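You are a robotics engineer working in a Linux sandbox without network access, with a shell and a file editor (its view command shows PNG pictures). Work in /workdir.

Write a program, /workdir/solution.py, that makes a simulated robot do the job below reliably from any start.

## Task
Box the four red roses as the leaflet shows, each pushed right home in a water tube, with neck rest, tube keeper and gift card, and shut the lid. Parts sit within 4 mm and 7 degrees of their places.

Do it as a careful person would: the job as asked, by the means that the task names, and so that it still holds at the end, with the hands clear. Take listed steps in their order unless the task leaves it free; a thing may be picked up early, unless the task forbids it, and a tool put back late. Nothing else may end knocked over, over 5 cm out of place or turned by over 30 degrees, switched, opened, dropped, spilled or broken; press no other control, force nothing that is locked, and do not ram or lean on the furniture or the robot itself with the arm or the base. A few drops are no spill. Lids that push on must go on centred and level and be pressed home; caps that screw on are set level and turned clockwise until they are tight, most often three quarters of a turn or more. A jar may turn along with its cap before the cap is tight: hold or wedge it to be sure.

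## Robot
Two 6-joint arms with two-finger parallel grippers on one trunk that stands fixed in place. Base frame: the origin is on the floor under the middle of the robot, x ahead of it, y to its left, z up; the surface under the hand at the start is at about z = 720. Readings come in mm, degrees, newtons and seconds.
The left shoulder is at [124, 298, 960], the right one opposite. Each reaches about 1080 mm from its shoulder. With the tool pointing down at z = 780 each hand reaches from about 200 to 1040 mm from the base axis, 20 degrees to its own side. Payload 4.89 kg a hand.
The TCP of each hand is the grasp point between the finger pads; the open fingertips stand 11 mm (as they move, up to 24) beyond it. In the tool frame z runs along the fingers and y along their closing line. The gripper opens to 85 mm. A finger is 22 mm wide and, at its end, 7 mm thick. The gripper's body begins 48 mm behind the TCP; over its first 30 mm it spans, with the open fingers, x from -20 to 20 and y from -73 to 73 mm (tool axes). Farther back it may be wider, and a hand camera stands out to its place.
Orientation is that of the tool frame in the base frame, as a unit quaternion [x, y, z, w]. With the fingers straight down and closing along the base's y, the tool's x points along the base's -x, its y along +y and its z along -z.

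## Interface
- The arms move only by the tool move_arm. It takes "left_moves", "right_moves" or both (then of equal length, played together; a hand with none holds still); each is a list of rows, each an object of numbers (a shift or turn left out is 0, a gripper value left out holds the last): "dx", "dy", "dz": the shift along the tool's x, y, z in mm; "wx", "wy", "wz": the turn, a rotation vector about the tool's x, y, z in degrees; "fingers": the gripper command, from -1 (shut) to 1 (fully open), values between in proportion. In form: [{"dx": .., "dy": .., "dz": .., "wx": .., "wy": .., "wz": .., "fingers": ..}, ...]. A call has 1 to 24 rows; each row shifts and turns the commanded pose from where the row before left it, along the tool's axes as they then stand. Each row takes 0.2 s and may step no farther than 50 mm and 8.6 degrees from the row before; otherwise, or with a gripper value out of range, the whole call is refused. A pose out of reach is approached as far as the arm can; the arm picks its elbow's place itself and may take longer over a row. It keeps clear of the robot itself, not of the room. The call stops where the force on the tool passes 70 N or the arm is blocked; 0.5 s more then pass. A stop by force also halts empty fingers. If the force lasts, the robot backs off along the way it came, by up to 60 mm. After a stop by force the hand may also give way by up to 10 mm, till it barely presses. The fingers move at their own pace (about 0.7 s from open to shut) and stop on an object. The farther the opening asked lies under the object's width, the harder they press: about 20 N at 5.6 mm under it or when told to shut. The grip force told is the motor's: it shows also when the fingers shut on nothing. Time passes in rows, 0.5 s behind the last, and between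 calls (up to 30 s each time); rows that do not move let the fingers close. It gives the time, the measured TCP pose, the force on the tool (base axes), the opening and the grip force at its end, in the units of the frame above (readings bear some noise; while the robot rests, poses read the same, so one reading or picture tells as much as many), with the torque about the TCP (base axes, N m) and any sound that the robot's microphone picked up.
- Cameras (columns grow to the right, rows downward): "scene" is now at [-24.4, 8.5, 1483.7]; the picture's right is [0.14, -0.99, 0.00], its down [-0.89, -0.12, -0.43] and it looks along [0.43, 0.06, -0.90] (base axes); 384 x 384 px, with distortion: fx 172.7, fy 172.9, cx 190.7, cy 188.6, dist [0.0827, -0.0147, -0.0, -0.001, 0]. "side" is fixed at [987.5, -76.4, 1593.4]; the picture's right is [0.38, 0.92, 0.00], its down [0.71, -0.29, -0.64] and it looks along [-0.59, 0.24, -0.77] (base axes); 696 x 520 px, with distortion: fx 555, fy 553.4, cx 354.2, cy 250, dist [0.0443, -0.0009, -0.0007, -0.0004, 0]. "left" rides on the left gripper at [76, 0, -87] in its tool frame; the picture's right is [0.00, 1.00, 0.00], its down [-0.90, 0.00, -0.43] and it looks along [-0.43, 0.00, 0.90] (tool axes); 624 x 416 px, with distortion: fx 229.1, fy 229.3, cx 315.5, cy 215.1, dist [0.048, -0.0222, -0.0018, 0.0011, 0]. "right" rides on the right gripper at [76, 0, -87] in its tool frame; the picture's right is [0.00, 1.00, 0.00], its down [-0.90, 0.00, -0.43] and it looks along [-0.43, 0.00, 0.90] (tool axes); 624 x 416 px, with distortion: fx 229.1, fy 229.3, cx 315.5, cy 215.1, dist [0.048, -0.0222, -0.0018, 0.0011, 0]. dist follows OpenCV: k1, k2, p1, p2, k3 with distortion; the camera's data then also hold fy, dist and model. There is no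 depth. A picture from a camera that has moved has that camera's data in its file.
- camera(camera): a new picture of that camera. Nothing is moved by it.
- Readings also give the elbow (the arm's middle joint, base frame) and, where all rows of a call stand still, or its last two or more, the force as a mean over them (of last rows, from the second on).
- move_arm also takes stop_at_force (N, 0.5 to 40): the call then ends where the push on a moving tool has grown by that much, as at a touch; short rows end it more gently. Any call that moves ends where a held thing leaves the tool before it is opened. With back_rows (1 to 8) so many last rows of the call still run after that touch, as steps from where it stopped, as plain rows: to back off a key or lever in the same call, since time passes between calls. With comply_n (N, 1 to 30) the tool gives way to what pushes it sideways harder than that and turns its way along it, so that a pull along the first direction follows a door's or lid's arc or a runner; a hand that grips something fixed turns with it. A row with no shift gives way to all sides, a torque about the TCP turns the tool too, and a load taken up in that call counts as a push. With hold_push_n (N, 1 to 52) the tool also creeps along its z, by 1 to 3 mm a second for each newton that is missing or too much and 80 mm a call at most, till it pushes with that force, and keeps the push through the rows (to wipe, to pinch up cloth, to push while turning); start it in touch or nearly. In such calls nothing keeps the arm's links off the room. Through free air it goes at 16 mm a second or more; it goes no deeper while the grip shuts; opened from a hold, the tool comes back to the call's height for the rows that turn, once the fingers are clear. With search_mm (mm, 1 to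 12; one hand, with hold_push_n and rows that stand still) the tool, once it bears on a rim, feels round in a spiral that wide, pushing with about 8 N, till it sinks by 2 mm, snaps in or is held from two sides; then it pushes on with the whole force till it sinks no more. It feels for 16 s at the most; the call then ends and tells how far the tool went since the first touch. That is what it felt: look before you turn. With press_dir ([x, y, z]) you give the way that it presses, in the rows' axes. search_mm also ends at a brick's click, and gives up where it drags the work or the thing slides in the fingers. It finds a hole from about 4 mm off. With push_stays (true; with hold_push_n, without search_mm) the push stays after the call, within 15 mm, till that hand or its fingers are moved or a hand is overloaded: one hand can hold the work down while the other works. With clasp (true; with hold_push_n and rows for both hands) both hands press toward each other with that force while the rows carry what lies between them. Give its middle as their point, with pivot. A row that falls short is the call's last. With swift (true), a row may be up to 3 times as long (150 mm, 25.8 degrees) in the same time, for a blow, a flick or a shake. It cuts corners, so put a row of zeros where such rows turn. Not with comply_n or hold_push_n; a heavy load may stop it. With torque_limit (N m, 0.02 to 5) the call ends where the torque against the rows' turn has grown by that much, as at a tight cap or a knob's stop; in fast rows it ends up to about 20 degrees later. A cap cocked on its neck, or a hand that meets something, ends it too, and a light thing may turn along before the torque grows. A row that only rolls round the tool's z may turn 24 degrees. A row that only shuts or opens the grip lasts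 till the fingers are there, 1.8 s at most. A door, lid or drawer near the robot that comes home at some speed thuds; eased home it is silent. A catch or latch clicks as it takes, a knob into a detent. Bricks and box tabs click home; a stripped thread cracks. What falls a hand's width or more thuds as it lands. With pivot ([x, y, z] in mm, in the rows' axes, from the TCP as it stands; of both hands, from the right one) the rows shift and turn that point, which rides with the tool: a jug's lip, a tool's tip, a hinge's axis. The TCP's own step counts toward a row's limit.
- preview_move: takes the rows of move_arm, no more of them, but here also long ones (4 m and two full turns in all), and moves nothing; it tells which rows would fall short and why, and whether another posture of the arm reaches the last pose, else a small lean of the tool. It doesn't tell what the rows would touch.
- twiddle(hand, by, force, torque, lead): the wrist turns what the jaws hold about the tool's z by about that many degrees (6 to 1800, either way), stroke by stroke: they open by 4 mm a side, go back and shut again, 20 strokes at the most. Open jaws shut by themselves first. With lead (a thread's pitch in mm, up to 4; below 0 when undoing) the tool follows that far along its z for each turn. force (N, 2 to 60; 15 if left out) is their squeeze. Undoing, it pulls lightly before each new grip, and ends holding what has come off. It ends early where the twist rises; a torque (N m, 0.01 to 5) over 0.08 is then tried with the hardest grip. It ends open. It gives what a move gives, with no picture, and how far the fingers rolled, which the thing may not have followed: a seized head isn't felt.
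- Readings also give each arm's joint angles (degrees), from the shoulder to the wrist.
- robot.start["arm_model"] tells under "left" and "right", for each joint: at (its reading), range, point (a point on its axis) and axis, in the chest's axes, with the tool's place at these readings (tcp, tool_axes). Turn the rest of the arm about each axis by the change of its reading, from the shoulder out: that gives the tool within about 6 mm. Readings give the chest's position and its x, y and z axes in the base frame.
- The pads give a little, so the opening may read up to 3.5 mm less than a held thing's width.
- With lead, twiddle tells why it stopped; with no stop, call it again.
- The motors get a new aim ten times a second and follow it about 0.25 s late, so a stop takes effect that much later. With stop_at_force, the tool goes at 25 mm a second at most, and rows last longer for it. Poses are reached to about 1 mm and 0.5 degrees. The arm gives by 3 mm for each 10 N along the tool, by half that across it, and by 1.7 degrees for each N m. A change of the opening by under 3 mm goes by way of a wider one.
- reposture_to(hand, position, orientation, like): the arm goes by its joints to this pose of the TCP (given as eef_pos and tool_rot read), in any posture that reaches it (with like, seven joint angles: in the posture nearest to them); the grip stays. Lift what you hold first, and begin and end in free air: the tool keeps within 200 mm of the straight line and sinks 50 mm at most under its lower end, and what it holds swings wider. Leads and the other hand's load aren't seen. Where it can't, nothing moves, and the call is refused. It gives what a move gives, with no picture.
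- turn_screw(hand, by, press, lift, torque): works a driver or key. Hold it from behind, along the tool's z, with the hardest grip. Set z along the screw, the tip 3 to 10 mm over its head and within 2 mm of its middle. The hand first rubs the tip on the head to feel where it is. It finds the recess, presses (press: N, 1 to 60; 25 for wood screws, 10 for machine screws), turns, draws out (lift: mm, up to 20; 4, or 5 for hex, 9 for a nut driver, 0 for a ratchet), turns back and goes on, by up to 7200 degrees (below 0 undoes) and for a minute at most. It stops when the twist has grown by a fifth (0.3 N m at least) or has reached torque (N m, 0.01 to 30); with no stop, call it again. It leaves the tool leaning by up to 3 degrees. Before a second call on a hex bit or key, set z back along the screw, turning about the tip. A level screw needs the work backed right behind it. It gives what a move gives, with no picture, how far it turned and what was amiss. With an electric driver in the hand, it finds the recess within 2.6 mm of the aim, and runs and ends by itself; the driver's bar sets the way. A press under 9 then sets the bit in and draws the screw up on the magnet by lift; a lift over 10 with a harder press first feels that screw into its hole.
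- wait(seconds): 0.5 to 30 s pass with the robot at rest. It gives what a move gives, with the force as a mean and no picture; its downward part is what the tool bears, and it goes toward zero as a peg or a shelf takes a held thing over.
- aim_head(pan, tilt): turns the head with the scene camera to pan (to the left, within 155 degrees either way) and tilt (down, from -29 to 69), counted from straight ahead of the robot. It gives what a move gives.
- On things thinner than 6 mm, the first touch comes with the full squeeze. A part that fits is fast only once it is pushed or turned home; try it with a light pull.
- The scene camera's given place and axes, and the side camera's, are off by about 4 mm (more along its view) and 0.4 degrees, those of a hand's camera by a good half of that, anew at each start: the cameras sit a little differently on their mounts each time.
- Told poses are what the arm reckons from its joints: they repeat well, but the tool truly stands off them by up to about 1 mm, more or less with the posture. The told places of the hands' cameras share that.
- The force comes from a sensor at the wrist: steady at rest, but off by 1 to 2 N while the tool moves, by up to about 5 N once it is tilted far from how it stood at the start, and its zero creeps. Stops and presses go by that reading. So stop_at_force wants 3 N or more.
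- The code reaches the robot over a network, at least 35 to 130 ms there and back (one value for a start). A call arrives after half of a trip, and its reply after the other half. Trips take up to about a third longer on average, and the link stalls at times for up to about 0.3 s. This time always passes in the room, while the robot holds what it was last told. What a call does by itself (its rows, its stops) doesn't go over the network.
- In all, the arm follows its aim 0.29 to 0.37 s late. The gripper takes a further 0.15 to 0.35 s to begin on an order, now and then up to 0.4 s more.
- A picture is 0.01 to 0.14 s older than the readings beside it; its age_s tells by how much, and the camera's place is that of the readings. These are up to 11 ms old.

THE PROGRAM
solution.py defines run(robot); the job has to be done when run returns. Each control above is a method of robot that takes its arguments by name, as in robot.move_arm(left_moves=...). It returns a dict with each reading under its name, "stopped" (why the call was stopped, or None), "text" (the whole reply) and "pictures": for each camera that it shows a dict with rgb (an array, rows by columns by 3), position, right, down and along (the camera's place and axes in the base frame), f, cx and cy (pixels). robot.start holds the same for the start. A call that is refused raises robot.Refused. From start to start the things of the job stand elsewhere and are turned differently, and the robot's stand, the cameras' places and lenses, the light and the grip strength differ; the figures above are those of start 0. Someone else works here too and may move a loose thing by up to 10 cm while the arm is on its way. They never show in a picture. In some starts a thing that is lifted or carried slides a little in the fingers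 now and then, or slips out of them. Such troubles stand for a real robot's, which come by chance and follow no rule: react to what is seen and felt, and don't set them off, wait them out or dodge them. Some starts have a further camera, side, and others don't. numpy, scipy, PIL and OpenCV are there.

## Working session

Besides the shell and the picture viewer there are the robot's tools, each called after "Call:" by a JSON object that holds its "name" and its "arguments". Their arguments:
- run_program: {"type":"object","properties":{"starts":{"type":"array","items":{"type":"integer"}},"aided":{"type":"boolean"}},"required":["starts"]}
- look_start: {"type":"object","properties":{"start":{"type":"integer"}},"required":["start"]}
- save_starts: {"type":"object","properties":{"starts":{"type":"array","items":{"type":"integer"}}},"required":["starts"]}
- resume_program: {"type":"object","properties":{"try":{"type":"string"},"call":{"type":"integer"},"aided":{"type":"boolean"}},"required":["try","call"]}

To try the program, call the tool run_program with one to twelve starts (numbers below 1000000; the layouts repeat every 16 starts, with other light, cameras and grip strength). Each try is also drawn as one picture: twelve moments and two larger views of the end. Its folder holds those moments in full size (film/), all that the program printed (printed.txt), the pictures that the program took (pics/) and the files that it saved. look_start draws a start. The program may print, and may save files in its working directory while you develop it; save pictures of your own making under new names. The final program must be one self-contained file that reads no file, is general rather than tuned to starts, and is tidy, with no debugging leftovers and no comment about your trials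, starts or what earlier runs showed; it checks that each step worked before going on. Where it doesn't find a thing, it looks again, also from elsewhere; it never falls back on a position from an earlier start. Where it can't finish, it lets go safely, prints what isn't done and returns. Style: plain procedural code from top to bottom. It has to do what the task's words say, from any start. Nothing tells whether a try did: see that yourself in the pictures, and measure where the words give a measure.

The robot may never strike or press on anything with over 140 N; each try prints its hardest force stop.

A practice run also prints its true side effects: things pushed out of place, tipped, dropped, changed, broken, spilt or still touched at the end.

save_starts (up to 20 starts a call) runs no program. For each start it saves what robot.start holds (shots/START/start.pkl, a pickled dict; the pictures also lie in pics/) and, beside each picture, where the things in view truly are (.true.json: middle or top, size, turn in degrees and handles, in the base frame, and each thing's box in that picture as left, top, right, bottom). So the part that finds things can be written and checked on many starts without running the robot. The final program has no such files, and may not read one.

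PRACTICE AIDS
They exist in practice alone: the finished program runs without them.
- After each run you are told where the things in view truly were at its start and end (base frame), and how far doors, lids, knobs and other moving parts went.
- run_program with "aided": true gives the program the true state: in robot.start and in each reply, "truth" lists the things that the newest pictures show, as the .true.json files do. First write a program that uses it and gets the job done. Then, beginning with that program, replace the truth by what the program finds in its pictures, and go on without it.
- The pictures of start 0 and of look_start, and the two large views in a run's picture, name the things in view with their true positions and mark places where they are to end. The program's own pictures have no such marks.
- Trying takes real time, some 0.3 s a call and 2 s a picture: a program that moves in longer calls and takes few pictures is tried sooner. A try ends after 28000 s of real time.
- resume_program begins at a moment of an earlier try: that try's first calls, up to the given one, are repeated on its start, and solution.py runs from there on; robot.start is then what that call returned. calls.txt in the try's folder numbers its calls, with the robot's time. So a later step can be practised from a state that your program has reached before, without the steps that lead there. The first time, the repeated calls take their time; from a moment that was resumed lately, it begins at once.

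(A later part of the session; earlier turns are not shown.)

View /workdir/pics/m1.png

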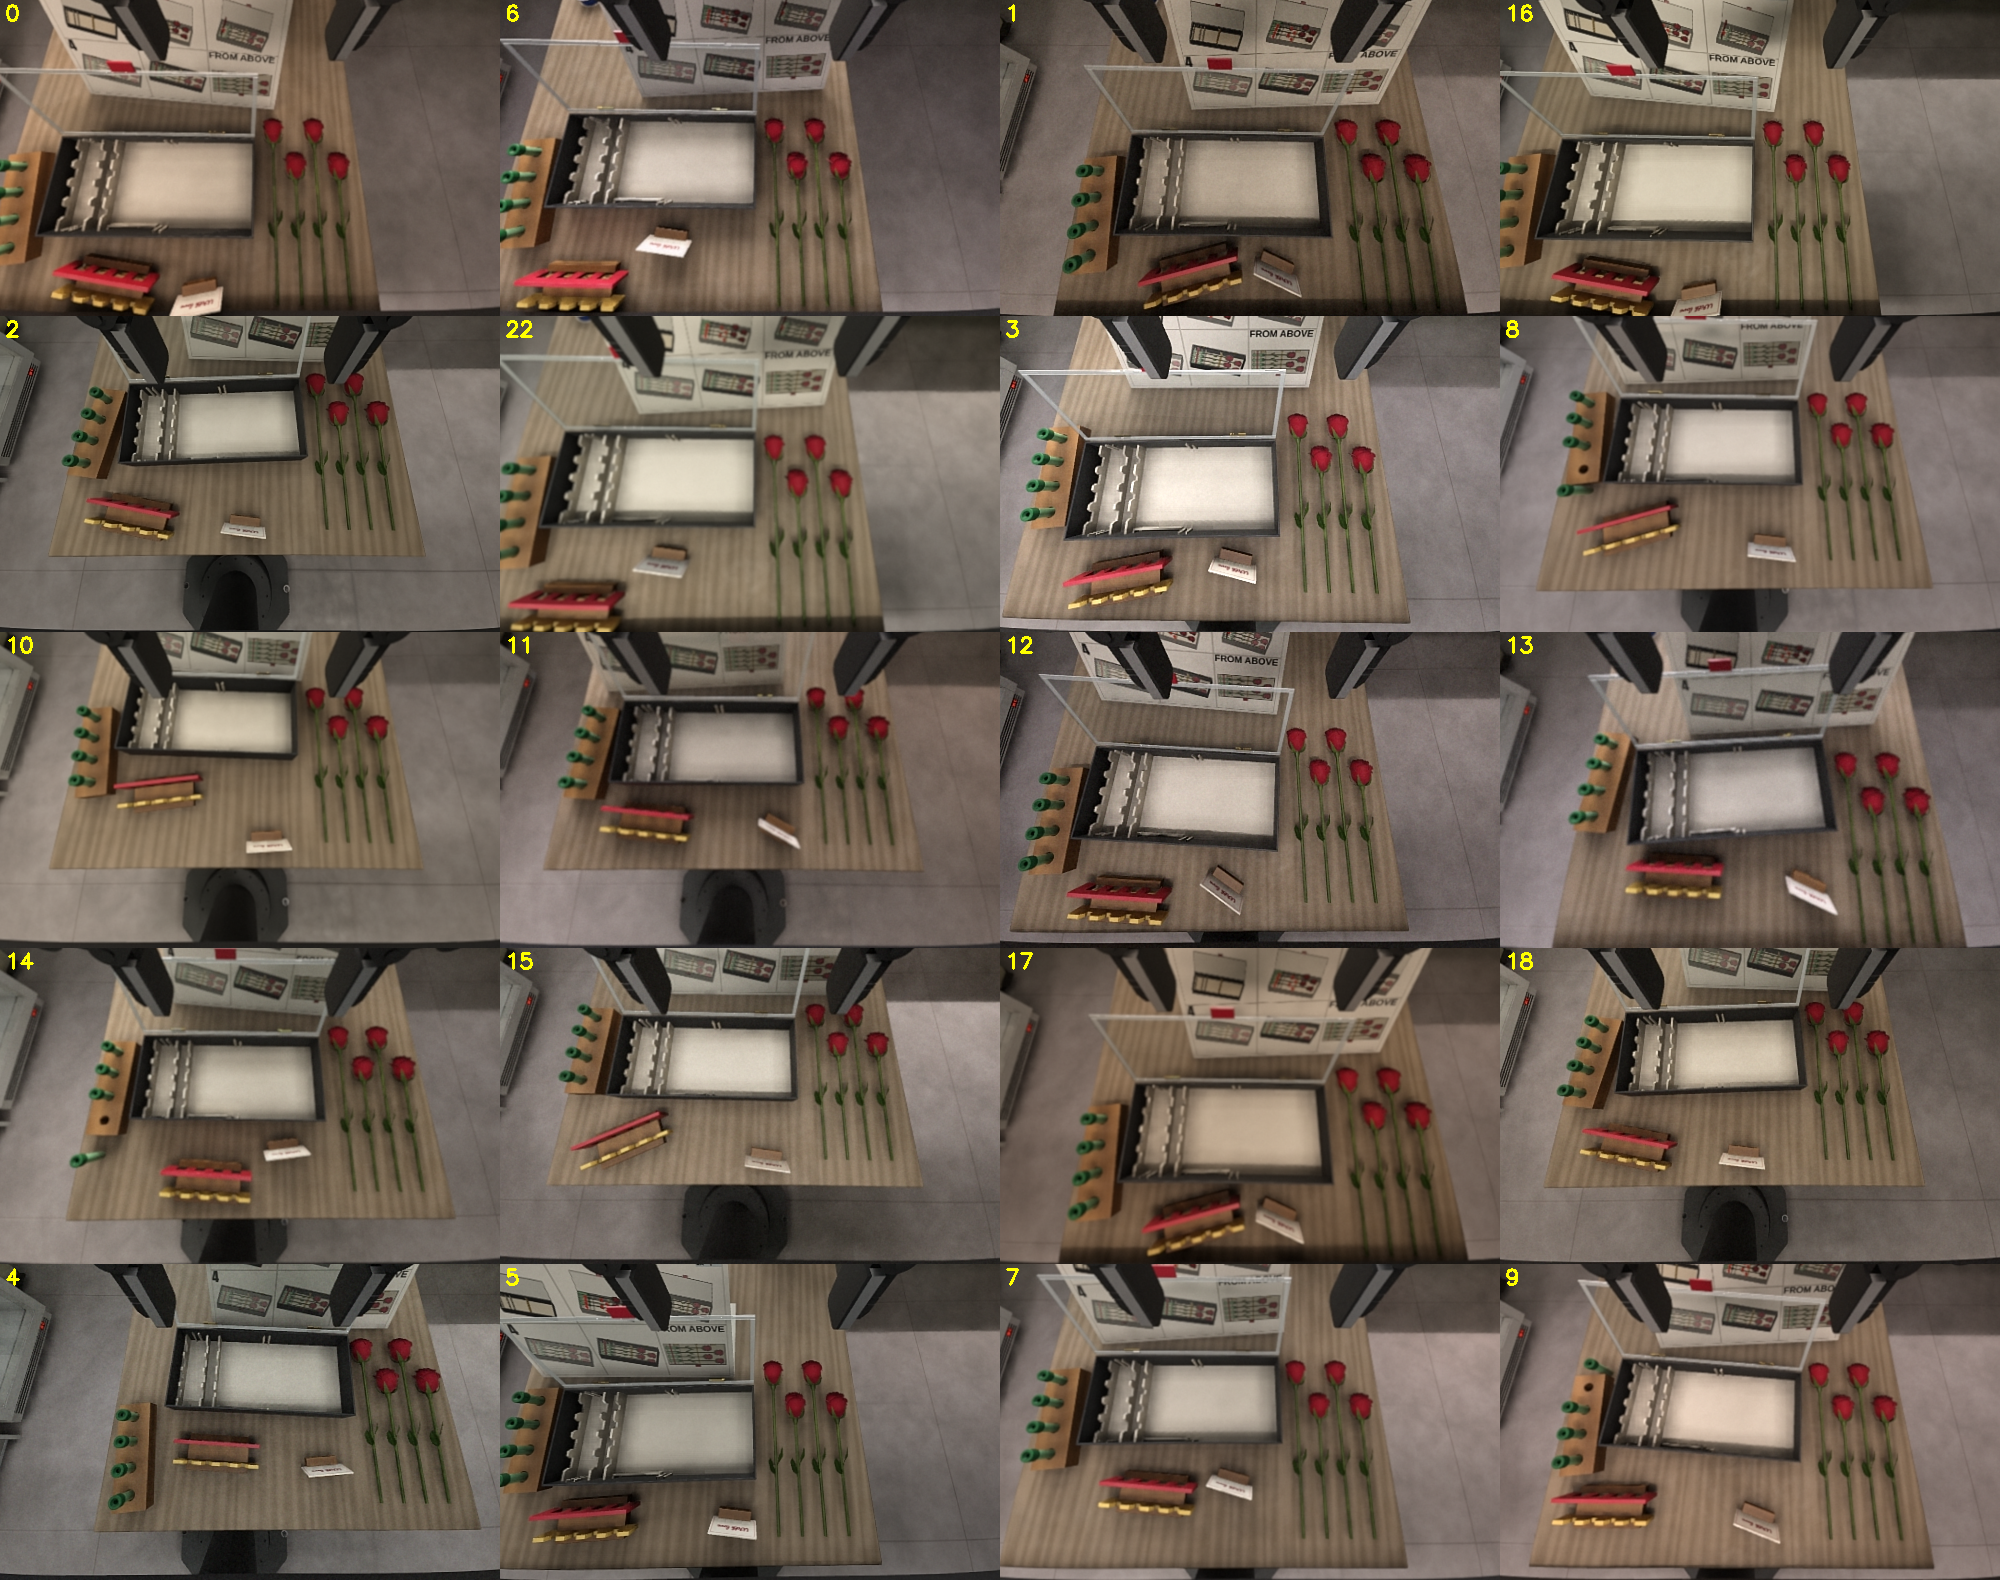

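```bash
cd /workdir; echo ------; cat dev/base.py; echo ------; cat dev/t2.py
```

```text
------
import numpy as np, cv2, pickle
from scipy.spatial.transform import Rotation as Rot
DOWN = np.array([[-1.,0,0],[0,1,0],[0,0,-1]])
CAM = np.array([76.,0,-87])
S = {}
def rot(axis, deg):
    return Rot.from_rotvec(np.radians(deg)*np.array(axis,float)).as_matrix()
def RZ(d): return rot([0,0,1],d)
def RY(d): return rot([0,1,0],d)
def RX(d): return rot([1,0,0],d)
def pose(h):
    r=S['r']
    return np.array(r[h+'_eef_pos'],float), Rot.from_quat(r[h+'_tool_rot']).as_matrix()
def rows_to(p0,R0,p1,R1,step=45,turn=8,n=None):
    rv=Rot.from_matrix(R0.T@R1).as_rotvec(degrees=True)
    if n is None: n=max(1,int(np.ceil(max(np.linalg.norm(p1-p0)/step,np.linalg.norm(rv)/turn))))
    out=[];R=R0
    for i in range(n):
        d=R.T@(p1-p0)/n
        out.append(dict(dx=d[0],dy=d[1],dz=d[2],wx=rv[0]/n,wy=rv[1]/n,wz=rv[2]/n))
        R=R@Rot.from_rotvec(rv/n,degrees=True).as_matrix()
    return [{k:float(v) for k,v in r.items()} for r in out]
def go(h,p,R=None,step=45,fingers=None,**kw):
    p0,R0=pose(h)
    R=R0 if R is None else R
    p=np.array(p,float)
    rows=rows_to(p0,R0,p,R,step)
    if fingers is not None: rows[0]['fingers']=fingers
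    for i in range(0,len(rows),24):
        S['r']=S['robot'].move_arm(**{h+'_moves':rows[i:i+24]},**kw)
        if S['r']['stopped']: break
    q,Q=pose(h)
    print(h,'go',np.round(p,1),'err',np.round(q-p,1),round(np.degrees(Rot.from_matrix(Q.T@R).magnitude()),2),S['r']['stopped'],S['r'][h+'_force'],S['r'][h+'_joint angles'],S['r']['clock'])
    return S['r']
def grip(h,gap):
    S['r']=S['robot'].move_arm(**{h+'_moves':[{'fingers':float(np.clip(gap/42.5-1,-1,1))}]})
    print(h,'grip',gap,S['r'][h+'_finger_gap'],S['r'][h+'_grasp_force'],S['r'][h+'_force'])
def snap(cam,name=None):
    r=S['robot'].camera(camera=cam)
    p=r['pictures'][cam]
    if name:
        pickle.dump(dict(pic=p,truth=r.get('truth'),r={k:v for k,v in S['r'].items() if k not in('pictures',)}),open(name+'.pkl','wb'))
    return p
def look(h,c,R,name):
    go(h,np.array(c)-R@CAM,R)
    return snap(h,name)
def show(h,tag=''):
    r=S['r'];p,R=pose(h)
    print(tag,np.round(p,1),r[h+'_force'],r.get(h+'_mean force'),r[h+'_moment'],r[h+'_finger_gap'],r[h+'_grasp_force'],r['stopped'],[l for l in r['text'].split('\n') if 'sound' in l or 'hear' in l])
def fine(h,p,R,n=3):
    for i in range(n):
        q,Q=pose(h)
        e=np.linalg.norm(q-p),np.degrees(Rot.from_matrix(Q.T@R).magnitude())
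        print('  fine',np.round(q-p,2),round(e[1],2))
        if e[0]<0.3 and e[1]<0.2:break
        S['r']=S['robot'].move_arm(**{h+'_moves':rows_to(q,Q,np.array(p),R)+[{}]})
def wait(t=0.5):
    S['r']=S['robot'].wait(seconds=t)
def step(h,d,n=1,**kw):
    p,R=pose(h)
    S['r']=S['robot'].move_arm(**{h+'_moves':rows_to(p,R,p+np.array(d),R,n=n)},**kw)
def truth(cam,*names):
    r=S['robot'].camera(camera=cam)
    for t in r['truth']:
        if any(n in t['name'] for n in names): print('   T',t['name'],t['centre'],t.get('yaw'),t.get('tilt'),t.get('now'))
def aim(c,target,roll=0):
    """tool pose with camera at c looking at target"""
    a=np.array(target,float)-c;a/=np.linalg.norm(a)
    y=np.cross([0,0,1.],a);y/=np.linalg.norm(y)
    if roll:y=rot(a,roll)@y
    x=np.cross(y,a)
    return np.c_[x,y,a]@RY(25.47)
------
OUT=open('out.txt','w')
def print(*a):OUT.write(' '.join(str(x) for x in a)+'\n');OUT.flush()
class Lost(Exception):pass
LOG=[];W={};HELD={}
class Wrap:
    def __init__(s,robot): s.robot=robot
    def __getattr__(s,n):
        f=getattr(s.robot,n)
        def g(**kw):
            r=f(**kw)
            if n!='preview_move': note(n,r)
            return r
        return g
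def note(n,r):
    if 'right_eef_pos' in r: S['r']=r
    p,R=pose('right');T=r.get('truth') or []
    LOG.append((n,S['r']['clock'],S.get('tag'),p,R,S['r']['right_finger_gap'],T,r['text'] if r.get('stopped') else ''))
    for l in r['text'].split('\n'):
        if 'heard' in l: print('  ',S.get('tag'),l)
    if r.get('stopped') and 'as much as was asked' not in r['stopped']: print('  STOP',S.get('tag'),np.round(p),r['stopped'][:100])
    if HELD:
        c=[t for t in T if t['name']==HELD['name']]
        if c:
            t=min(c,key=lambda t:np.linalg.norm(R.T@(t['centre']-p)-HELD['q']));q=R.T@(t['centre']-p)
            if np.linalg.norm(q-HELD['q'])>2.5:
                print('  SLID',S['tag'],S['r']['clock'],np.round(HELD['q'],1),'->',np.round(q,1),t['centre'],t['yaw'],t['tilt'],'gap',S['r']['right_finger_gap']);HELD['q']=q
                if np.linalg.norm(q)>200 or S['r']['right_finger_gap']<0.5:HELD.clear()
def hold(name,near):
    p,R=pose('right');T=see('right',S['tag']+'_grip').get(name,[])
    if not T:print('  held not seen');return
    t=min(T,key=lambda t:np.linalg.norm(np.subtract(t['centre'],near)))
    HELD.update(name=name,q=R.T@(t['centre']-p));print('  hold',S['tag'],np.round(HELD['q'],1),t['yaw'],t['tilt'],S['r']['right_finger_gap'],S['r']['right_grasp_force'])
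def grip(h,gap):
    if gap>0:HELD.clear()
    S['robot'].move_arm(**{h+'_moves':[{'fingers':float(np.clip(gap/42.5-1,-1,1))}]})
def path(h,poses,step=45,turn=8,fingers=None,**kw):
    p0,R0=pose(h);rows=[]
    for p,R in poses:
        p=np.array(p,float);rows+=rows_to(p0,R0,p,R,step,turn);p0,R0=p,R
    if fingers is not None: rows[0]['fingers']=fingers/42.5-1
    for i in range(0,len(rows),24):
        r=S['robot'].move_arm(**{h+'_moves':rows[i:i+24]},**kw)
        if r['stopped'] or 'out of reach' in r['text']: break
    if r['stopped'] and 'left the tool' in r['stopped']: raise Lost
    q,Q=pose(h);e=np.linalg.norm(q-p0)
    if (r['stopped'] and not kw.pop('quiet',0) and e>12) or (not r['stopped'] and e>3): print('  !!',S.get('tag'),np.round(p0),'err',np.round(q-p0,1),'F' if r['stopped'] else '',r[h+'_force'],[l[60:200] for l in r['text'].split('\n') if 'short' in l])
def reach(h,poses):
    p0,R0=pose(h);rows=[]
    for p,R in poses:
        p=np.array(p,float);rows+=rows_to(p0,R0,p,R,n=1);p0,R0=p,R
    r=S['robot'].preview_move(**{h+'_moves':rows});S['why']=r['text']
    return 'every row is in reach' in r
def nudge(h,p,R,tol=0.5):
    for i in range(4):
        q,Q=pose(h)
        if np.linalg.norm((q-p)[:2])<tol and abs(q[2]-p[2])<1 and Rot.from_matrix(Q.T@R).magnitude()<0.008:break
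        S['robot'].move_arm(**{h+'_moves':rows_to(q,Q,np.array(p),R)+[{}]})
K={}
def see(cam,name=None):
    r=S['robot'].camera(camera=cam)
    if name: pickle.dump(dict(pic=r['pictures'][cam],truth=r['truth'],h=cam,r={k:v for k,v in S['r'].items() if k not in('pictures','truth')}),open(name+'.pkl','wb'))
    new={}
    for t in r['truth']: new.setdefault(t['name'],[]).append(t)
    for k,v in new.items():
        if len(v)==1 and 'red rose' not in k and 'water' not in k and 'reel' not in k:
            if k in K and np.linalg.norm(np.subtract(K[k][0]['centre'],v[0]['centre']))>3 and k!=HELD.get('name') and 'lid' not in k and 'pull' not in S['tag']: print('  changed',S.get('tag'),k,K[k][0]['centre'],v[0]['centre'],v[0].get('yaw'),v[0].get('tilt'))
            K[k]=v
    return new
def box():
    b=K['long rose box'][0];return np.r_[b['centre'][:2],720.],RZ(b['yaw'])
def up(z):
    p,Q=pose('right');return (np.r_[p[:2],max(p[2],z)],Q)
def placed(name):
    t=K[name][0];o,B=box();print('PLACED',name,np.round(B.T@(t['centre']-o),1),t['yaw'],t['tilt'])
def pull_block(by):
    S['tag']='pull';t=K['tube keeper'][0];R=RZ(t['yaw']+180)@DOWN;g=np.r_[t['centre'][:2],780+24-16]
    path('right',[up(870),(np.r_[g[:2],870],R),(g+[0,0,30],R)],fingers=18);path('right',[(g,R)],step=10,stop_at_force=6);grip('right',0)
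    path('right',[(g+[by,0,0],R)],step=4,stop_at_force=10);grip('right',18);path('right',[(g+[by,0,60],R)]);see('right','pulled')
def pull_holder(by):
    S['tag']='pullh';t=K['card holder'][0];C=RZ(t['yaw']+90);R=C@RY(10)@DOWN;g=np.r_[t['centre'][:2],743]+C@[19,0,0]
    path('right',[up(870),(np.r_[g[0]+15,g[1],870],R)],fingers=74);path('right',[(g-50*R[:,2],R)]);see('right','holder_pre');path('right',[(g,R)],step=10,stop_at_force=5);grip('right',0)
    print('holder gap',S['r']['right_finger_gap'])
    path('right',[(g+[by,0,0],R)],step=4,stop_at_force=10);grip('right',74);path('right',[(g+[by,0,0]-70*R[:,2],R)]);see('right','pulledh')
def plate(name,u,H):
    if name=='neck rest' and K[name][0]['centre'][0]<204:pull_block(208-K[name][0]['centre'][0])
    S['tag']=tag=name[:4];t=K[name][0]
    path('right',[up(900),(np.r_[max(pose('right')[0][0],330),pose('right')[0][1],900],RZ(10)@DOWN)])
    for k in range(3):
        R=RZ(t['yaw']+180)@DOWN
        top=np.r_[t['centre'][:2],t['foot_top_z'][1]]
        path('right',[up(900),(np.r_[top[0]+10,top[1],900],R),(np.r_[top[0]+10,top[1],835],R)],fingers=20)
        t0=t;see('right',tag+'_pre');t=K[name][0]
        if np.linalg.norm(np.subtract(t0['centre'],t['centre']))<2:break
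    for gap,depth in ((18,16),(14,13),(11,10),(10,9)):
        grip('right',gap);g=top+[0,0,24-depth]
        if reach('right',[(g+[0,0,35],R),(g,R)]):break
    print(tag,'gap',gap,'depth',depth)
    path('right',[(g+[0,0,30],R)]);nudge('right',g+[0,0,30],R)
    path('right',[(g,R)],step=10,stop_at_force=6);nudge('right',g,R)
    grip('right',0);hold(name,top)
    path('right',[(g+[0,0,25],R)],step=8)
    o,B=box();Rb=B@RZ(90)@DOWN
    c=o+B@[u,0,3+H+24-depth]
    path('right',[(np.r_[g[0]+10,g[1],880],R)]);see('right',tag+'_up')
    path('right',[(np.r_[c[:2]+[-20,0],880],RZ(45)@Rb),(c+[0,0,72],Rb)])
    see('right',tag+'_over');o,B=box();Rb=B@RZ(90)@DOWN
    c=o+B@[u,0,3+H+24-depth]
    Ry=RZ(14)@Rb
    path('right',[(c+[0,0,70],Ry)]);nudge('right',c+[0,0,70],Ry)
    path('right',[(c+[0,0,53],Ry)],step=4,stop_at_force=4)
    path('right',[(c+[0,0,53],Rb)],turn=4,stop_at_force=6);nudge('right',c+[0,0,53],Rb);see('right',tag+'_sq')
    path('right',[(c+[0,0,-5],Rb)],step=5,stop_at_force=8);print(tag,'seat %.1f'%(pose('right')[0][2]-c[2]));see('right',tag+'_seat')
    grip('right',20)
    path('right',[(c+[0,0,110],Rb)],step=25);see('right',tag+'_done');placed(name)
def card():
    if K['gift card'][0]['centre'][0]<200:pull_holder(205-K['gift card'][0]['centre'][0])
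    S['tag']='card';name='gift card';t=K[name][0]
    for k in range(3):
        C=RZ(t['yaw']);R=C@RZ(180)@DOWN
        foot=np.array(t['centre'])+C@RX(t['tilt'])@[0,0,-27]
        path('right',[up(900),(np.r_[foot[0]+5,foot[1],900],R),(np.r_[foot[0]+5,foot[1],845],R)],fingers=24)
        t0=t;see('right','card_pre');t=K[name][0]
        if np.linalg.norm(np.subtract(t0['centre'],t['centre']))<2:break
    for gap,off,back in ((24,0,2),(18,0,3),(16,20,3),(16,-20,3),(14,25,3),(14,-25,3),(12,25,4),(12,-25,4)):
        grip('right',gap);g=foot+C@[off,-back,54+24-9]
        if reach('right',[(g+[0,0,35],R),(g,R)]):break
    print('card gap',gap,'off',off)
    path('right',[(g+[0,0,20],R)]);nudge('right',g+[0,0,20],R)
    path('right',[(g,R)],step=10,stop_at_force=6);nudge('right',g,R)
    grip('right',0);hold(name,foot)
    path('right',[(g+[0,0,25],R)],step=8)
    path('right',[(np.r_[g[0]+10,g[1],880],R)]);see('right','card_up')
    for k in range(2):
        o,B=box();Rb=B@RZ(180)@DOWN
        c=o+B@[-42.5+off,-78.3,65+24]
        path('right',[up(870),(np.r_[c[:2],870],Rb),(c+[0,0,52],Rb)])
        nudge('right',c+[0,0,52],Rb);see('right','card_over')
        if np.linalg.norm(box()[0]-o)<2:break
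    path('right',[(c+[0,0,18],Rb)],step=5,stop_at_force=4);nudge('right',c+[0,0,18],Rb);see('right','card_low')
    path('right',[(c,Rb)],step=4,stop_at_force=4);see('right','card_in')
    grip('right',12)
    path('right',[(c+[0,0,60],Rb)],step=25);see('right','card_done');placed(name)
G=np.array([0,0,21.])
def near(n,name,c):
    v=n.get(name,[])
    return min(v,key=lambda x:np.linalg.norm(np.subtract(x['centre'],c))) if v else None
def rose(i,t,tube,lane):
    name=t['name'];L=t['size'][2];S['tag']=tag='r%d'%i
    for k in range(4):
        o,B=box()
        sl=20/(L-26);az0=t['yaw'] if k and moved else S.pop('az0',0);moved=False
        d=RZ(az0)[:,0]
        tip=np.r_[t['centre'][:2],723]-(L/2-1)*d
        ax=d*np.cos(sl)+[0,0,np.sin(sl)]
        g=tip+86*ax
        side=(B.T@(g-o))[0]-183
        roll=max(0,57-side)*0.9
        R=RZ(az0)@RX(roll)@RY(30)@DOWN
        path('right',[up(900),(np.r_[g[0]+40,g[1],900],R),(g-R@G-60*R[:,2],R)],fingers=16)
        n=see('right',tag+'_pre%d'%k);t1=near(n,name,t['centre'])
        if np.linalg.norm(np.subtract(t1['centre'],t['centre']))>2: print('  ROSE MOVED',t['centre'],t1['centre'],t1['yaw']);t=t1;moved=True;continue
        path('right',[(g-R@G-8*R[:,2],R)],step=15,stop_at_force=6);nudge('right',g-R@G-8*R[:,2],R)
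        path('right',[(g-R@G+4*R[:,2],R)],step=2,stop_at_force=3.5)
        p=pose('right')[0]+[0,0,.5];nudge('right',p,R)
        grip('right',0)
        if roll<3:break
        s=B@[62-side,0,0];path('right',[(p+[0,0,2],R),(p+s+[0,0,2],R),(p+s,R)],step=8);grip('right',16)
        path('right',[(p+s-60*R[:,2],R)],step=15);t=near(see('right',tag+'_shift'),name,t['centre']);print('  shifted',side,t['centre'],t['yaw'],t['tilt'])
        e=np.subtract(t['centre'][:2],(g+s)[:2]);S['az0']=np.degrees(np.arctan2(e[1],e[0]))
    hold(name,t['centre'])
    p,Q=pose('right');tipT=Q.T@(tip-p);tipT[1]=0;axT=Q.T@ax;axT[1]=0;axT/=np.linalg.norm(axT)
    A=np.c_[axT,[0,1,0],np.cross(axT,[0,1,0])]
    def P(at,az,el,roll=0):
        Rr=RZ(az)@RY(-el)@RX(roll)@A.T
        return np.array(at)-Rr@(tipT+86*axT),Rr
    path('right',[(p+[0,0,30],R)],step=10)
    path('right',[P(np.r_[g[:2],900],az0,4)]);see('right',tag+'_up')
    m=np.r_[tube['centre'][:2],tube['foot_top_z'][1]]
    H=np.r_[max(o[0]-40,390),o[1]-20,950]
    path('right',[P(np.r_[max(g[0],330),g[1],950],0,40),P(H,0,50)])
    for k in range(2):
        for az in (30,45,60,75,90):
            way=[P(H+[0,60,0],az,80),P(m+[0,0,130],az,90),P(m+[0,0,100],az,90)]
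            if reach('right',way+[P(m+[0,0,10],az,90)]):break
        else: print('  NO AZ',S['why'])
        print(tag,'az',az,m)
        path('right',way[:2]);see('right',tag+'_high')
        path('right',way[2:]);nudge('right',*way[2])
        n=see('right',tag+'_over');t1=near(n,'water tube',tube['centre'])
        if np.linalg.norm(np.subtract(t1['centre'],tube['centre']))<3:break
        print('  TUBE MOVED',tube['centre'],t1['centre']);tube=t1;m=np.r_[tube['centre'][:2],tube['foot_top_z'][1]];path('right',[up(950)])
    path('right',[P(m+[0,0,86-58],az,90)],step=5,stop_at_force=4)
    if S['r']['stopped']:
        see('right',tag+'_stuck');print('  STUCK',tag,round(pose('right')[0][2]-P(m+[0,0,86],az,90)[0][2],1))
    path('right',[P(m+[0,0,86-75],az,90)],step=2,stop_at_force=10);print(tag,'home %.1f'%(pose('right')[0][2]-P(m+[0,0,86],az,90)[0][2]))
    see('right',tag+'_home')
    path('right',[P(m+[0,0,86-20],az,90)],step=10);path('right',[P(m+[0,0,130],az,90)],step=20)
    see('right',tag+'_lift')
    path('right',[P(H+[0,60,0],az,80),P(H,0,50)])
    for k in range(2):
        o,B=box();yb=np.degrees(np.arctan2(B[1,0],B[0,0]))
        roll={51:20,17:0,-17:0,-51:-12}[lane]
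        c=o+B@[-164.5+86,lane,30.5]
        path('right',[P(np.r_[o[0]-10,c[1],920],yb,35),P(c+[0,0,100],yb,0,roll),P(c+[0,0,50],yb,0,roll)])
        nudge('right',*P(c+[0,0,50],yb,0,roll));see('right',tag+'_box')
        if np.linalg.norm(box()[0]-o)<2:break
    path('right',[P(c+[0,0,-4],yb,0,roll)],step=4,stop_at_force=3.5);print(tag,'laid %.1f'%(pose('right')[0][2]-P(c,yb,0,roll)[0][2]))
    see('right',tag+'_laid')
    grip('right',13)
    p,Q=pose('right')
    path('right',[(p-30*Q[:,2],Q),(p-30*Q[:,2]+[-10,0,70],Q)],step=15)
    n=see('right',tag+'_done');o,B=box()
    for k in (name,'water tube'):
        for x in n.get(k,[]):
            q=B.T@(x['centre']-o)
            if abs(q[1]-lane)<15 and abs(q[0])<180: print('PLACED',k,np.round(q,1),x['yaw'],x['tilt'])
    return True
def lid():
    S['tag']='lid';o,B=box()
    def P(th,gap):
        psi=min(100,max(th,58))
        E=np.array([0,84-185*np.cos(np.radians(th)),64+185*np.sin(np.radians(th))])
        w=np.array([0,-np.cos(np.radians(psi)),np.sin(np.radians(psi))]);n=np.array([0,np.sin(np.radians(psi)),np.cos(np.radians(psi))])
        z=-w;y=-n;R=B@np.c_[np.cross(y,z),y,z]
        return o+B@(E+n*gap/2+w*(24-11)),R
    def now(): return [t['now'] for t in S['r']['truth'] if 'now' in t]
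    p,R=P(111,14);p0,Q=pose('right')
    path('right',[(np.r_[p0[:2],1050],Q),(np.r_[o[:2],1060],R),(p-70*R[:,2],R),(p-40*R[:,2],R)],fingers=30);see('right','lid_pre')
    path('right',[(p,R)],step=8,stop_at_force=4);see('right','lid_on')
    grip('right',14);out=[]
    for th in (100,90,75):
        path('right',[P(th,14)],step=10,stop_at_force=6);out.append((th,now()))
    path('right',[P(65,36)],step=10,fingers=36)
    for th in (55,45,35,25,15,8,3,0,-3):
        path('right',[P(th,36)],step=8 if th>10 else 1.5,stop_at_force=6);out.append((th,now()))
        if th in(45,8):see('right','lid_%d'%th)
    p,R=pose('right')
    path('right',[(p+B@[0,-12,0],R),(p+B@[0,-12,90],R)],step=10);see('right','lid_end');print('LID',now())
def job():
    S['tag']='start'
    for h in('left','right'):
        p,R=pose(h);path(h,[(np.r_[p[:2],1100],DOWN)],fingers=85)
    path('left',[([500,330,1350],DOWN),([350,245,1440],DOWN)]);see('left','sv_l')
    path('right',[([450,-60,1130],RY(8)@DOWN)])
    n=see('right','sv_c');K.update(n)
    o,B=box()
    for k,(c,yaw) in enumerate([([0,-40,260],0),([-90,-10,220],-90),([90,-10,220],90)]):
        R=RZ(yaw)@DOWN;path('right',[(o+B@c-R@CAM,R)]);wait();see('right','cal%d'%k)
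    roses=sorted(K['long red rose']+K['short red rose'],key=lambda t:t['centre'][1]);tubes=sorted(K['water tube'],key=lambda t:t['centre'][0])
    m=np.mean([t['centre'] for t in tubes],0);R=RZ(90)@DOWN
    path('right',[(np.r_[m[0],m[1]-10,1020]-R@CAM,R)]);wait();see('right','rack')
    def again(f,name,*a):
        for k in range(2):
            try: return f(*a)
            except Lost:
                tag=S['tag'];HELD.clear();wait();see('right',tag+'_lost%d'%k);p=pose('right')[0]
                path('right',[up(950),([max(p[0],380),p[1],1000],DOWN)],fingers=85);n=see('right',tag+'_lostv%d'%k)
                print('  LOST',[(t['centre'],t['yaw'],t['tilt']) for t in n.get(name,[])])
                t=near(n,name,a[1]['centre'] if f is rose else p)
                if f is rose:
                    if t is None or t['centre'][2]>736:return
                    a[1].update(t)
                elif t is None or t['tilt']>12:return
    again(card,'gift card')
    again(plate,'neck rest','neck rest',11.8,38)
    for i,lane in enumerate([51,17,-17,-51]):
        again(rose,roses[i]['name'],i,roses[i],tubes[i],lane)
    again(plate,'tube keeper','tube keeper',-145,54)
    o,B=box();R=DOWN;path('right',[(o+B@[0,-40,260]-R@CAM,R)],fingers=85);see('right','full')
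    lid()
def run(robot):
    S['robot']=Wrap(robot);S['r']=robot.start
    try: job()
    finally: pickle.dump(LOG,open('log.pkl','wb'))
```

```bash
cd /workdir; cat dev/geo.py; echo ------; cat dev/fit1.py; echo -----; cat dev/mont.py; ls runs; ls runs/014_start5 | head -30
```

```text
import cv2,pickle,numpy as np
from scipy.spatial.transform import Rotation as Rot
from scipy.optimize import least_squares
from mont import load
def cam(p,d=None):
    M=np.array([p['right'],p['down'],p['along']],float)
    u,_,v=np.linalg.svd(M);M=u@v
    c=np.array(p['position'],float)
    if d is not None:
        c=c+M.T@d[:3]; M=Rot.from_rotvec(d[3:],degrees=True).as_matrix().T@M
    return c,M
def proj(p,P,d=None):
    c,M=cam(p,d);q=(np.asarray(P,float)-c)@M.T
    x,y=q[...,0]/q[...,2],q[...,1]/q[...,2]
    k1,k2,p1,p2,k3=p['dist'];r=x*x+y*y;s=1+r*(k1+r*(k2+r*k3))
    return np.stack([p['f']*(x*s+2*p1*x*y+p2*(r+2*x*x))+p['cx'],p['fy']*(y*s+p1*(r+2*y*y)+2*p2*x*y)+p['cy']],-1)
def ray(p,uv,d=None):
    c,M=cam(p,d)
    K=np.array([[p['f'],0,p['cx']],[0,p['fy'],p['cy']],[0,0,1]])
    n=cv2.undistortPoints(np.asarray(uv,float).reshape(-1,1,2),K,np.array(p['dist'],float)).reshape(-1,2)
    return c,np.c_[n,np.ones(len(n))]@M
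def ortho(p,o,ex,ey,xr,yr,sc,d=None,grid=10,gain=1.3):
    xs=np.arange(xr[0],xr[1],1/sc);ys=np.arange(yr[1],yr[0],-1/sc)
    P=np.array(o)+xs[None,:,None]*np.array(ex)+ys[:,None,None]*np.array(ey)
    uv=proj(p,P,d).astype(np.float32)
    im=cv2.remap(p['rgb'][:,:,::-1].copy(),uv[...,0],uv[...,1],cv2.INTER_CUBIC)
    im=np.clip(255*(im/255*gain)**0.8,0,255).astype(np.uint8)
    if grid:
        ov=im.copy()
        for x in range(int(np.ceil(xr[0]/grid))*grid,int(xr[1]),grid):
            X=int(round((x-xr[0])*sc));cv2.line(ov,(X,0),(X,9999),(255,200,0),1)
        for y in range(int(np.ceil(yr[0]/grid))*grid,int(yr[1]),grid):
            Y=int(round((yr[1]-y)*sc));cv2.line(ov,(0,Y),(9999,Y),(255,200,0),1)
        im=cv2.addWeighted(im,.65,ov,.35,0)
        for x in range(int(np.ceil(xr[0]/grid))*grid,int(xr[1]),grid):
            cv2.putText(im,str(x),(int((x-xr[0])*sc)-10,12),0,0.4,(0,255,255),1)
        for y in range(int(np.ceil(yr[0]/grid))*grid,int(yr[1]),grid):
            cv2.putText(im,str(y),(0,int((yr[1]-y)*sc)+4),0,0.4,(0,255,255),1)
    return im
def yawR(d): return Rot.from_euler('z',d,degrees=True).as_matrix()
def save(n,im): cv2.imwrite('/workdir/pics/'+n+'.png',im)
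def draw(p,segs,d=None,sc=2.5,col=(0,255,0)):
    im=cv2.resize(np.clip(255*(p['rgb'][:,:,::-1]/255*1.3)**0.8,0,255).astype(np.uint8),None,fx=sc,fy=sc,interpolation=cv2.INTER_CUBIC)
    c,M=cam(p,d)
    for a,b in segs:
        P=np.linspace(a,b,40);q=(P-c)@M.T;ok=(q[:,2]>20)&(np.hypot(q[:,0],q[:,1])<1.7*q[:,2])
        uv=(proj(p,P[ok],d)+.5)*sc-.5
        if len(uv)>1:cv2.polylines(im,[np.round(uv*16).astype(np.int32)],False,col,1,cv2.LINE_AA,4)
    return im[::-1,::-1]
def boxsegs(lo,hi):
    S=[]
    import itertools
    for ax in range(3):
        for c in itertools.product([0,1],repeat=2):
            a=[0,0,0];o=[i for i in range(3) if i!=ax]
            for i,k in zip(o,c):a[i]=(lo,hi)[k][i]
            b=list(a);a[ax]=lo[ax];b[ax]=hi[ax];S.append((np.array(a,float),np.array(b,float)))
    return S
------
from geo import *
from scipy.ndimage import map_coordinates
def blocked(V,P):
    r=V['r'];h=V['h'];t=np.array(r[h+'_eef_pos']);R=Rot.from_quat(r[h+'_tool_rot']).as_matrix();g=r[h+'_finger_gap']
    q=(P-t)@R;c=np.array([76,0,-87.]);out=np.zeros(len(P),bool)
    tip=27-13*(g/85)**2
    for x in (15,0,-15):
        s=(x-c[0])/(q[:,0]-c[0]+1e-9);y=np.abs(s*q[:,1]);z=c[2]+s*(q[:,2]-c[2])
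        out|=(s>0)&(s<1)&(((z<tip)&(y>g/2-4)&(y<g/2+17+np.maximum(0,tip-22-z)))|((z<-42)&(y<60)))
    return out
def views(d,names,h):
    o=[]
    for n in names:
        V=load(d,n);V['h']=h;V['n']=n
        V['g']=cv2.GaussianBlur(((V['pic']['rgb']/255.)**GAM).mean(2),(0,0),0.5);o.append(V)
    return o
GAM=1.0
def boxmodel(dims,c):
    Li,Wi,zf,Lo,Wo,H=dims
    E=[]
    def add(a,b,n,kind):
        k=int(np.linalg.norm(np.subtract(a,b))/4)
        E.append((np.linspace(a,b,k),np.tile(np.subtract(b,a)/np.linalg.norm(np.subtract(a,b)),(k,1)),np.tile(n,(k,1)),np.full(k,kind)))
    add([-85,Wi,zf],[0,Wi,zf],[0,-1,0],0);add([30,Wi,zf],[175,Wi,zf],[0,-1,0],0)
    add([30,-Wi,zf],[175,-Wi,zf],[0,1,0],0);add([Li,-76,zf],[Li,76,zf],[-1,0,0],0)
    if c[1]>-81: add([-178,-Wo,H],[178,-Wo,H],[0,-1,0],1)
    elif c[1]<-90: add([30,-Wi,H],[150,-Wi,H],[0,1,0],2)
    if c[0]<180: add([Lo,-78,H],[Lo,78,H],[1,0,0],1)
    if c[0]>-180: add([-Lo,-78,H],[-Lo,78,H],[-1,0,0],1)
    return [np.concatenate(x) for x in zip(*E)]
def meas(V,d,o,R,dims,rad):
    c,M=cam(V['pic'],d);cl=(c-o)@R
    P,T,N,K=boxmodel(dims,cl)
    s=(64-P[:,2])/(cl[2]-P[:,2]);X=P+(cl-P)*s[:,None]
    ok=(K>0)|((np.abs(X[:,0])<178)&(np.abs(X[:,1])<79))
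    W=P@R.T+o;q=(W-c)@M.T
    ok&=~blocked(V,W)&(q[:,2]>30)&(np.hypot(q[:,0],q[:,1])<1.6*q[:,2])
    uv=proj(V['pic'],W,d);t=proj(V['pic'],W+T@R.T,d)-uv;n=np.c_[-t[:,1],t[:,0]];n/=np.linalg.norm(n,axis=1)[:,None]
    n*=np.sign(((proj(V['pic'],W+N@R.T,d)-uv)*n).sum(1))[:,None]
    ok&=(uv[:,0]>8)&(uv[:,0]<615)&(uv[:,1]>8)&(uv[:,1]<407)
    ss=np.arange(-rad-1,rad+1.01,.25)
    pr=map_coordinates(V['g'],[uv[:,1,None]+n[:,1,None]*ss,uv[:,0,None]+n[:,0,None]*ss],order=3,mode='nearest')
    gr=pr[:,8:]-pr[:,:-8];k=gr.argmax(1);i=np.arange(len(k));ok&=(k>0)&(k<gr.shape[1]-1)&(gr[i,k]>0.02)
    k=np.clip(k,1,gr.shape[1]-2);a,b,e=gr[i,k-1],gr[i,k],gr[i,k+1]
    off=ss[k+4]+.25*.5*(a-e)/np.minimum(a-2*b+e,-1e-9)
    return ok,uv+n*off[:,None],n,cl,K
if __name__=='__main__':
  for GAM in (1.0,2.2):
    VS=views('005_start0',['l%d'%i for i in range(11)],'left')+views('005_start0',['r%d'%i for i in range(4)],'right')
    x=np.r_[368,111,-91,np.zeros(12),180,81,3,183,84,64,0]
    def un(x,V): return x[3:9] if V['h']=='left' else x[9:15],np.r_[x[:2],720],yawR(x[2]),x[15:21]
    for rad in (7,4,3):
        ms=[meas(V,*un(x,V),rad) for V in VS]
        def res(x,sep=False):
            o_=[]
            for V,(ok,m,n,cl,K) in zip(VS,ms):
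                d,o,R,dims=un(x,V);P=boxmodel(dims,cl)[0]
                o_.append((((proj(V['pic'],P@R.T+o,d)-m)*n).sum(1)-x[21])[ok])
            return o_ if sep else np.r_[np.concatenate(o_),(x[20]-64)*100]
        x=least_squares(res,x,loss='soft_l1',f_scale=.3).x
    print(GAM,np.round(x,2))
    print([(V['n'],len(r),round(float(np.median(np.abs(r))),2)) for V,r in zip(VS,res(x,True))])
    np.save('x5_%d.npy'%GAM,x)
-----
import cv2,pickle,numpy as np,sys
def load(d,n): return pickle.load(open(f'/workdir/runs/{d}/{n}.pkl','rb'))
def mont(d,names,out,cols=2,sc=1.6,gain=1.3,crop=None,flip=True):
    o=[]
    for n in names:
        im=load(d,n)['pic']['rgb'][:,:,::-1]
        if flip: im=im[::-1,::-1]
        if crop: im=im[crop[1]:crop[3],crop[0]:crop[2]]
        im=np.clip(255*(im/255*gain)**0.8,0,255).astype(np.uint8)
        im=cv2.resize(im,None,fx=sc,fy=sc,interpolation=cv2.INTER_CUBIC)
        cv2.putText(im,n,(5,20),0,0.7,(0,255,255),2)
        o.append(im)
    while len(o)%cols:o.append(o[0]*0)
    cv2.imwrite('/workdir/pics/'+out+'.png',np.vstack([np.hstack(o[i:i+cols]) for i in range(0,len(o),cols)]))
002_start0
003_start0
004_start0
005_start0
006_start0
007_start0
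008_start0
009_start0
010_start0
011_start0
012_start0
012_start6
013_start1
013_start16
013_start2
013_start22
013_start3
013_start8
014_start10
014_start11
014_start12
014_start13
014_start14
014_start15
014_start17
014_start18
014_start4
014_start5
014_start7
014_start9
cal0.pkl
cal1.pkl
cal2.pkl
calls.txt
card_done.pkl
card_grip.pkl
card_in.pkl
card_low.pkl
card_over.pkl
card_pre.pkl
card_up.pkl
film
film.png
full.pkl
lid_45.pkl
lid_8.pkl
lid_end.pkl
lid_on.pkl
lid_pre.pkl
log.pkl
neck_done.pkl
neck_grip.pkl
neck_over.pkl
neck_pre.pkl
neck_seat.pkl
neck_sq.pkl
neck_up.pkl
out.txt
pics
printed.txt
```

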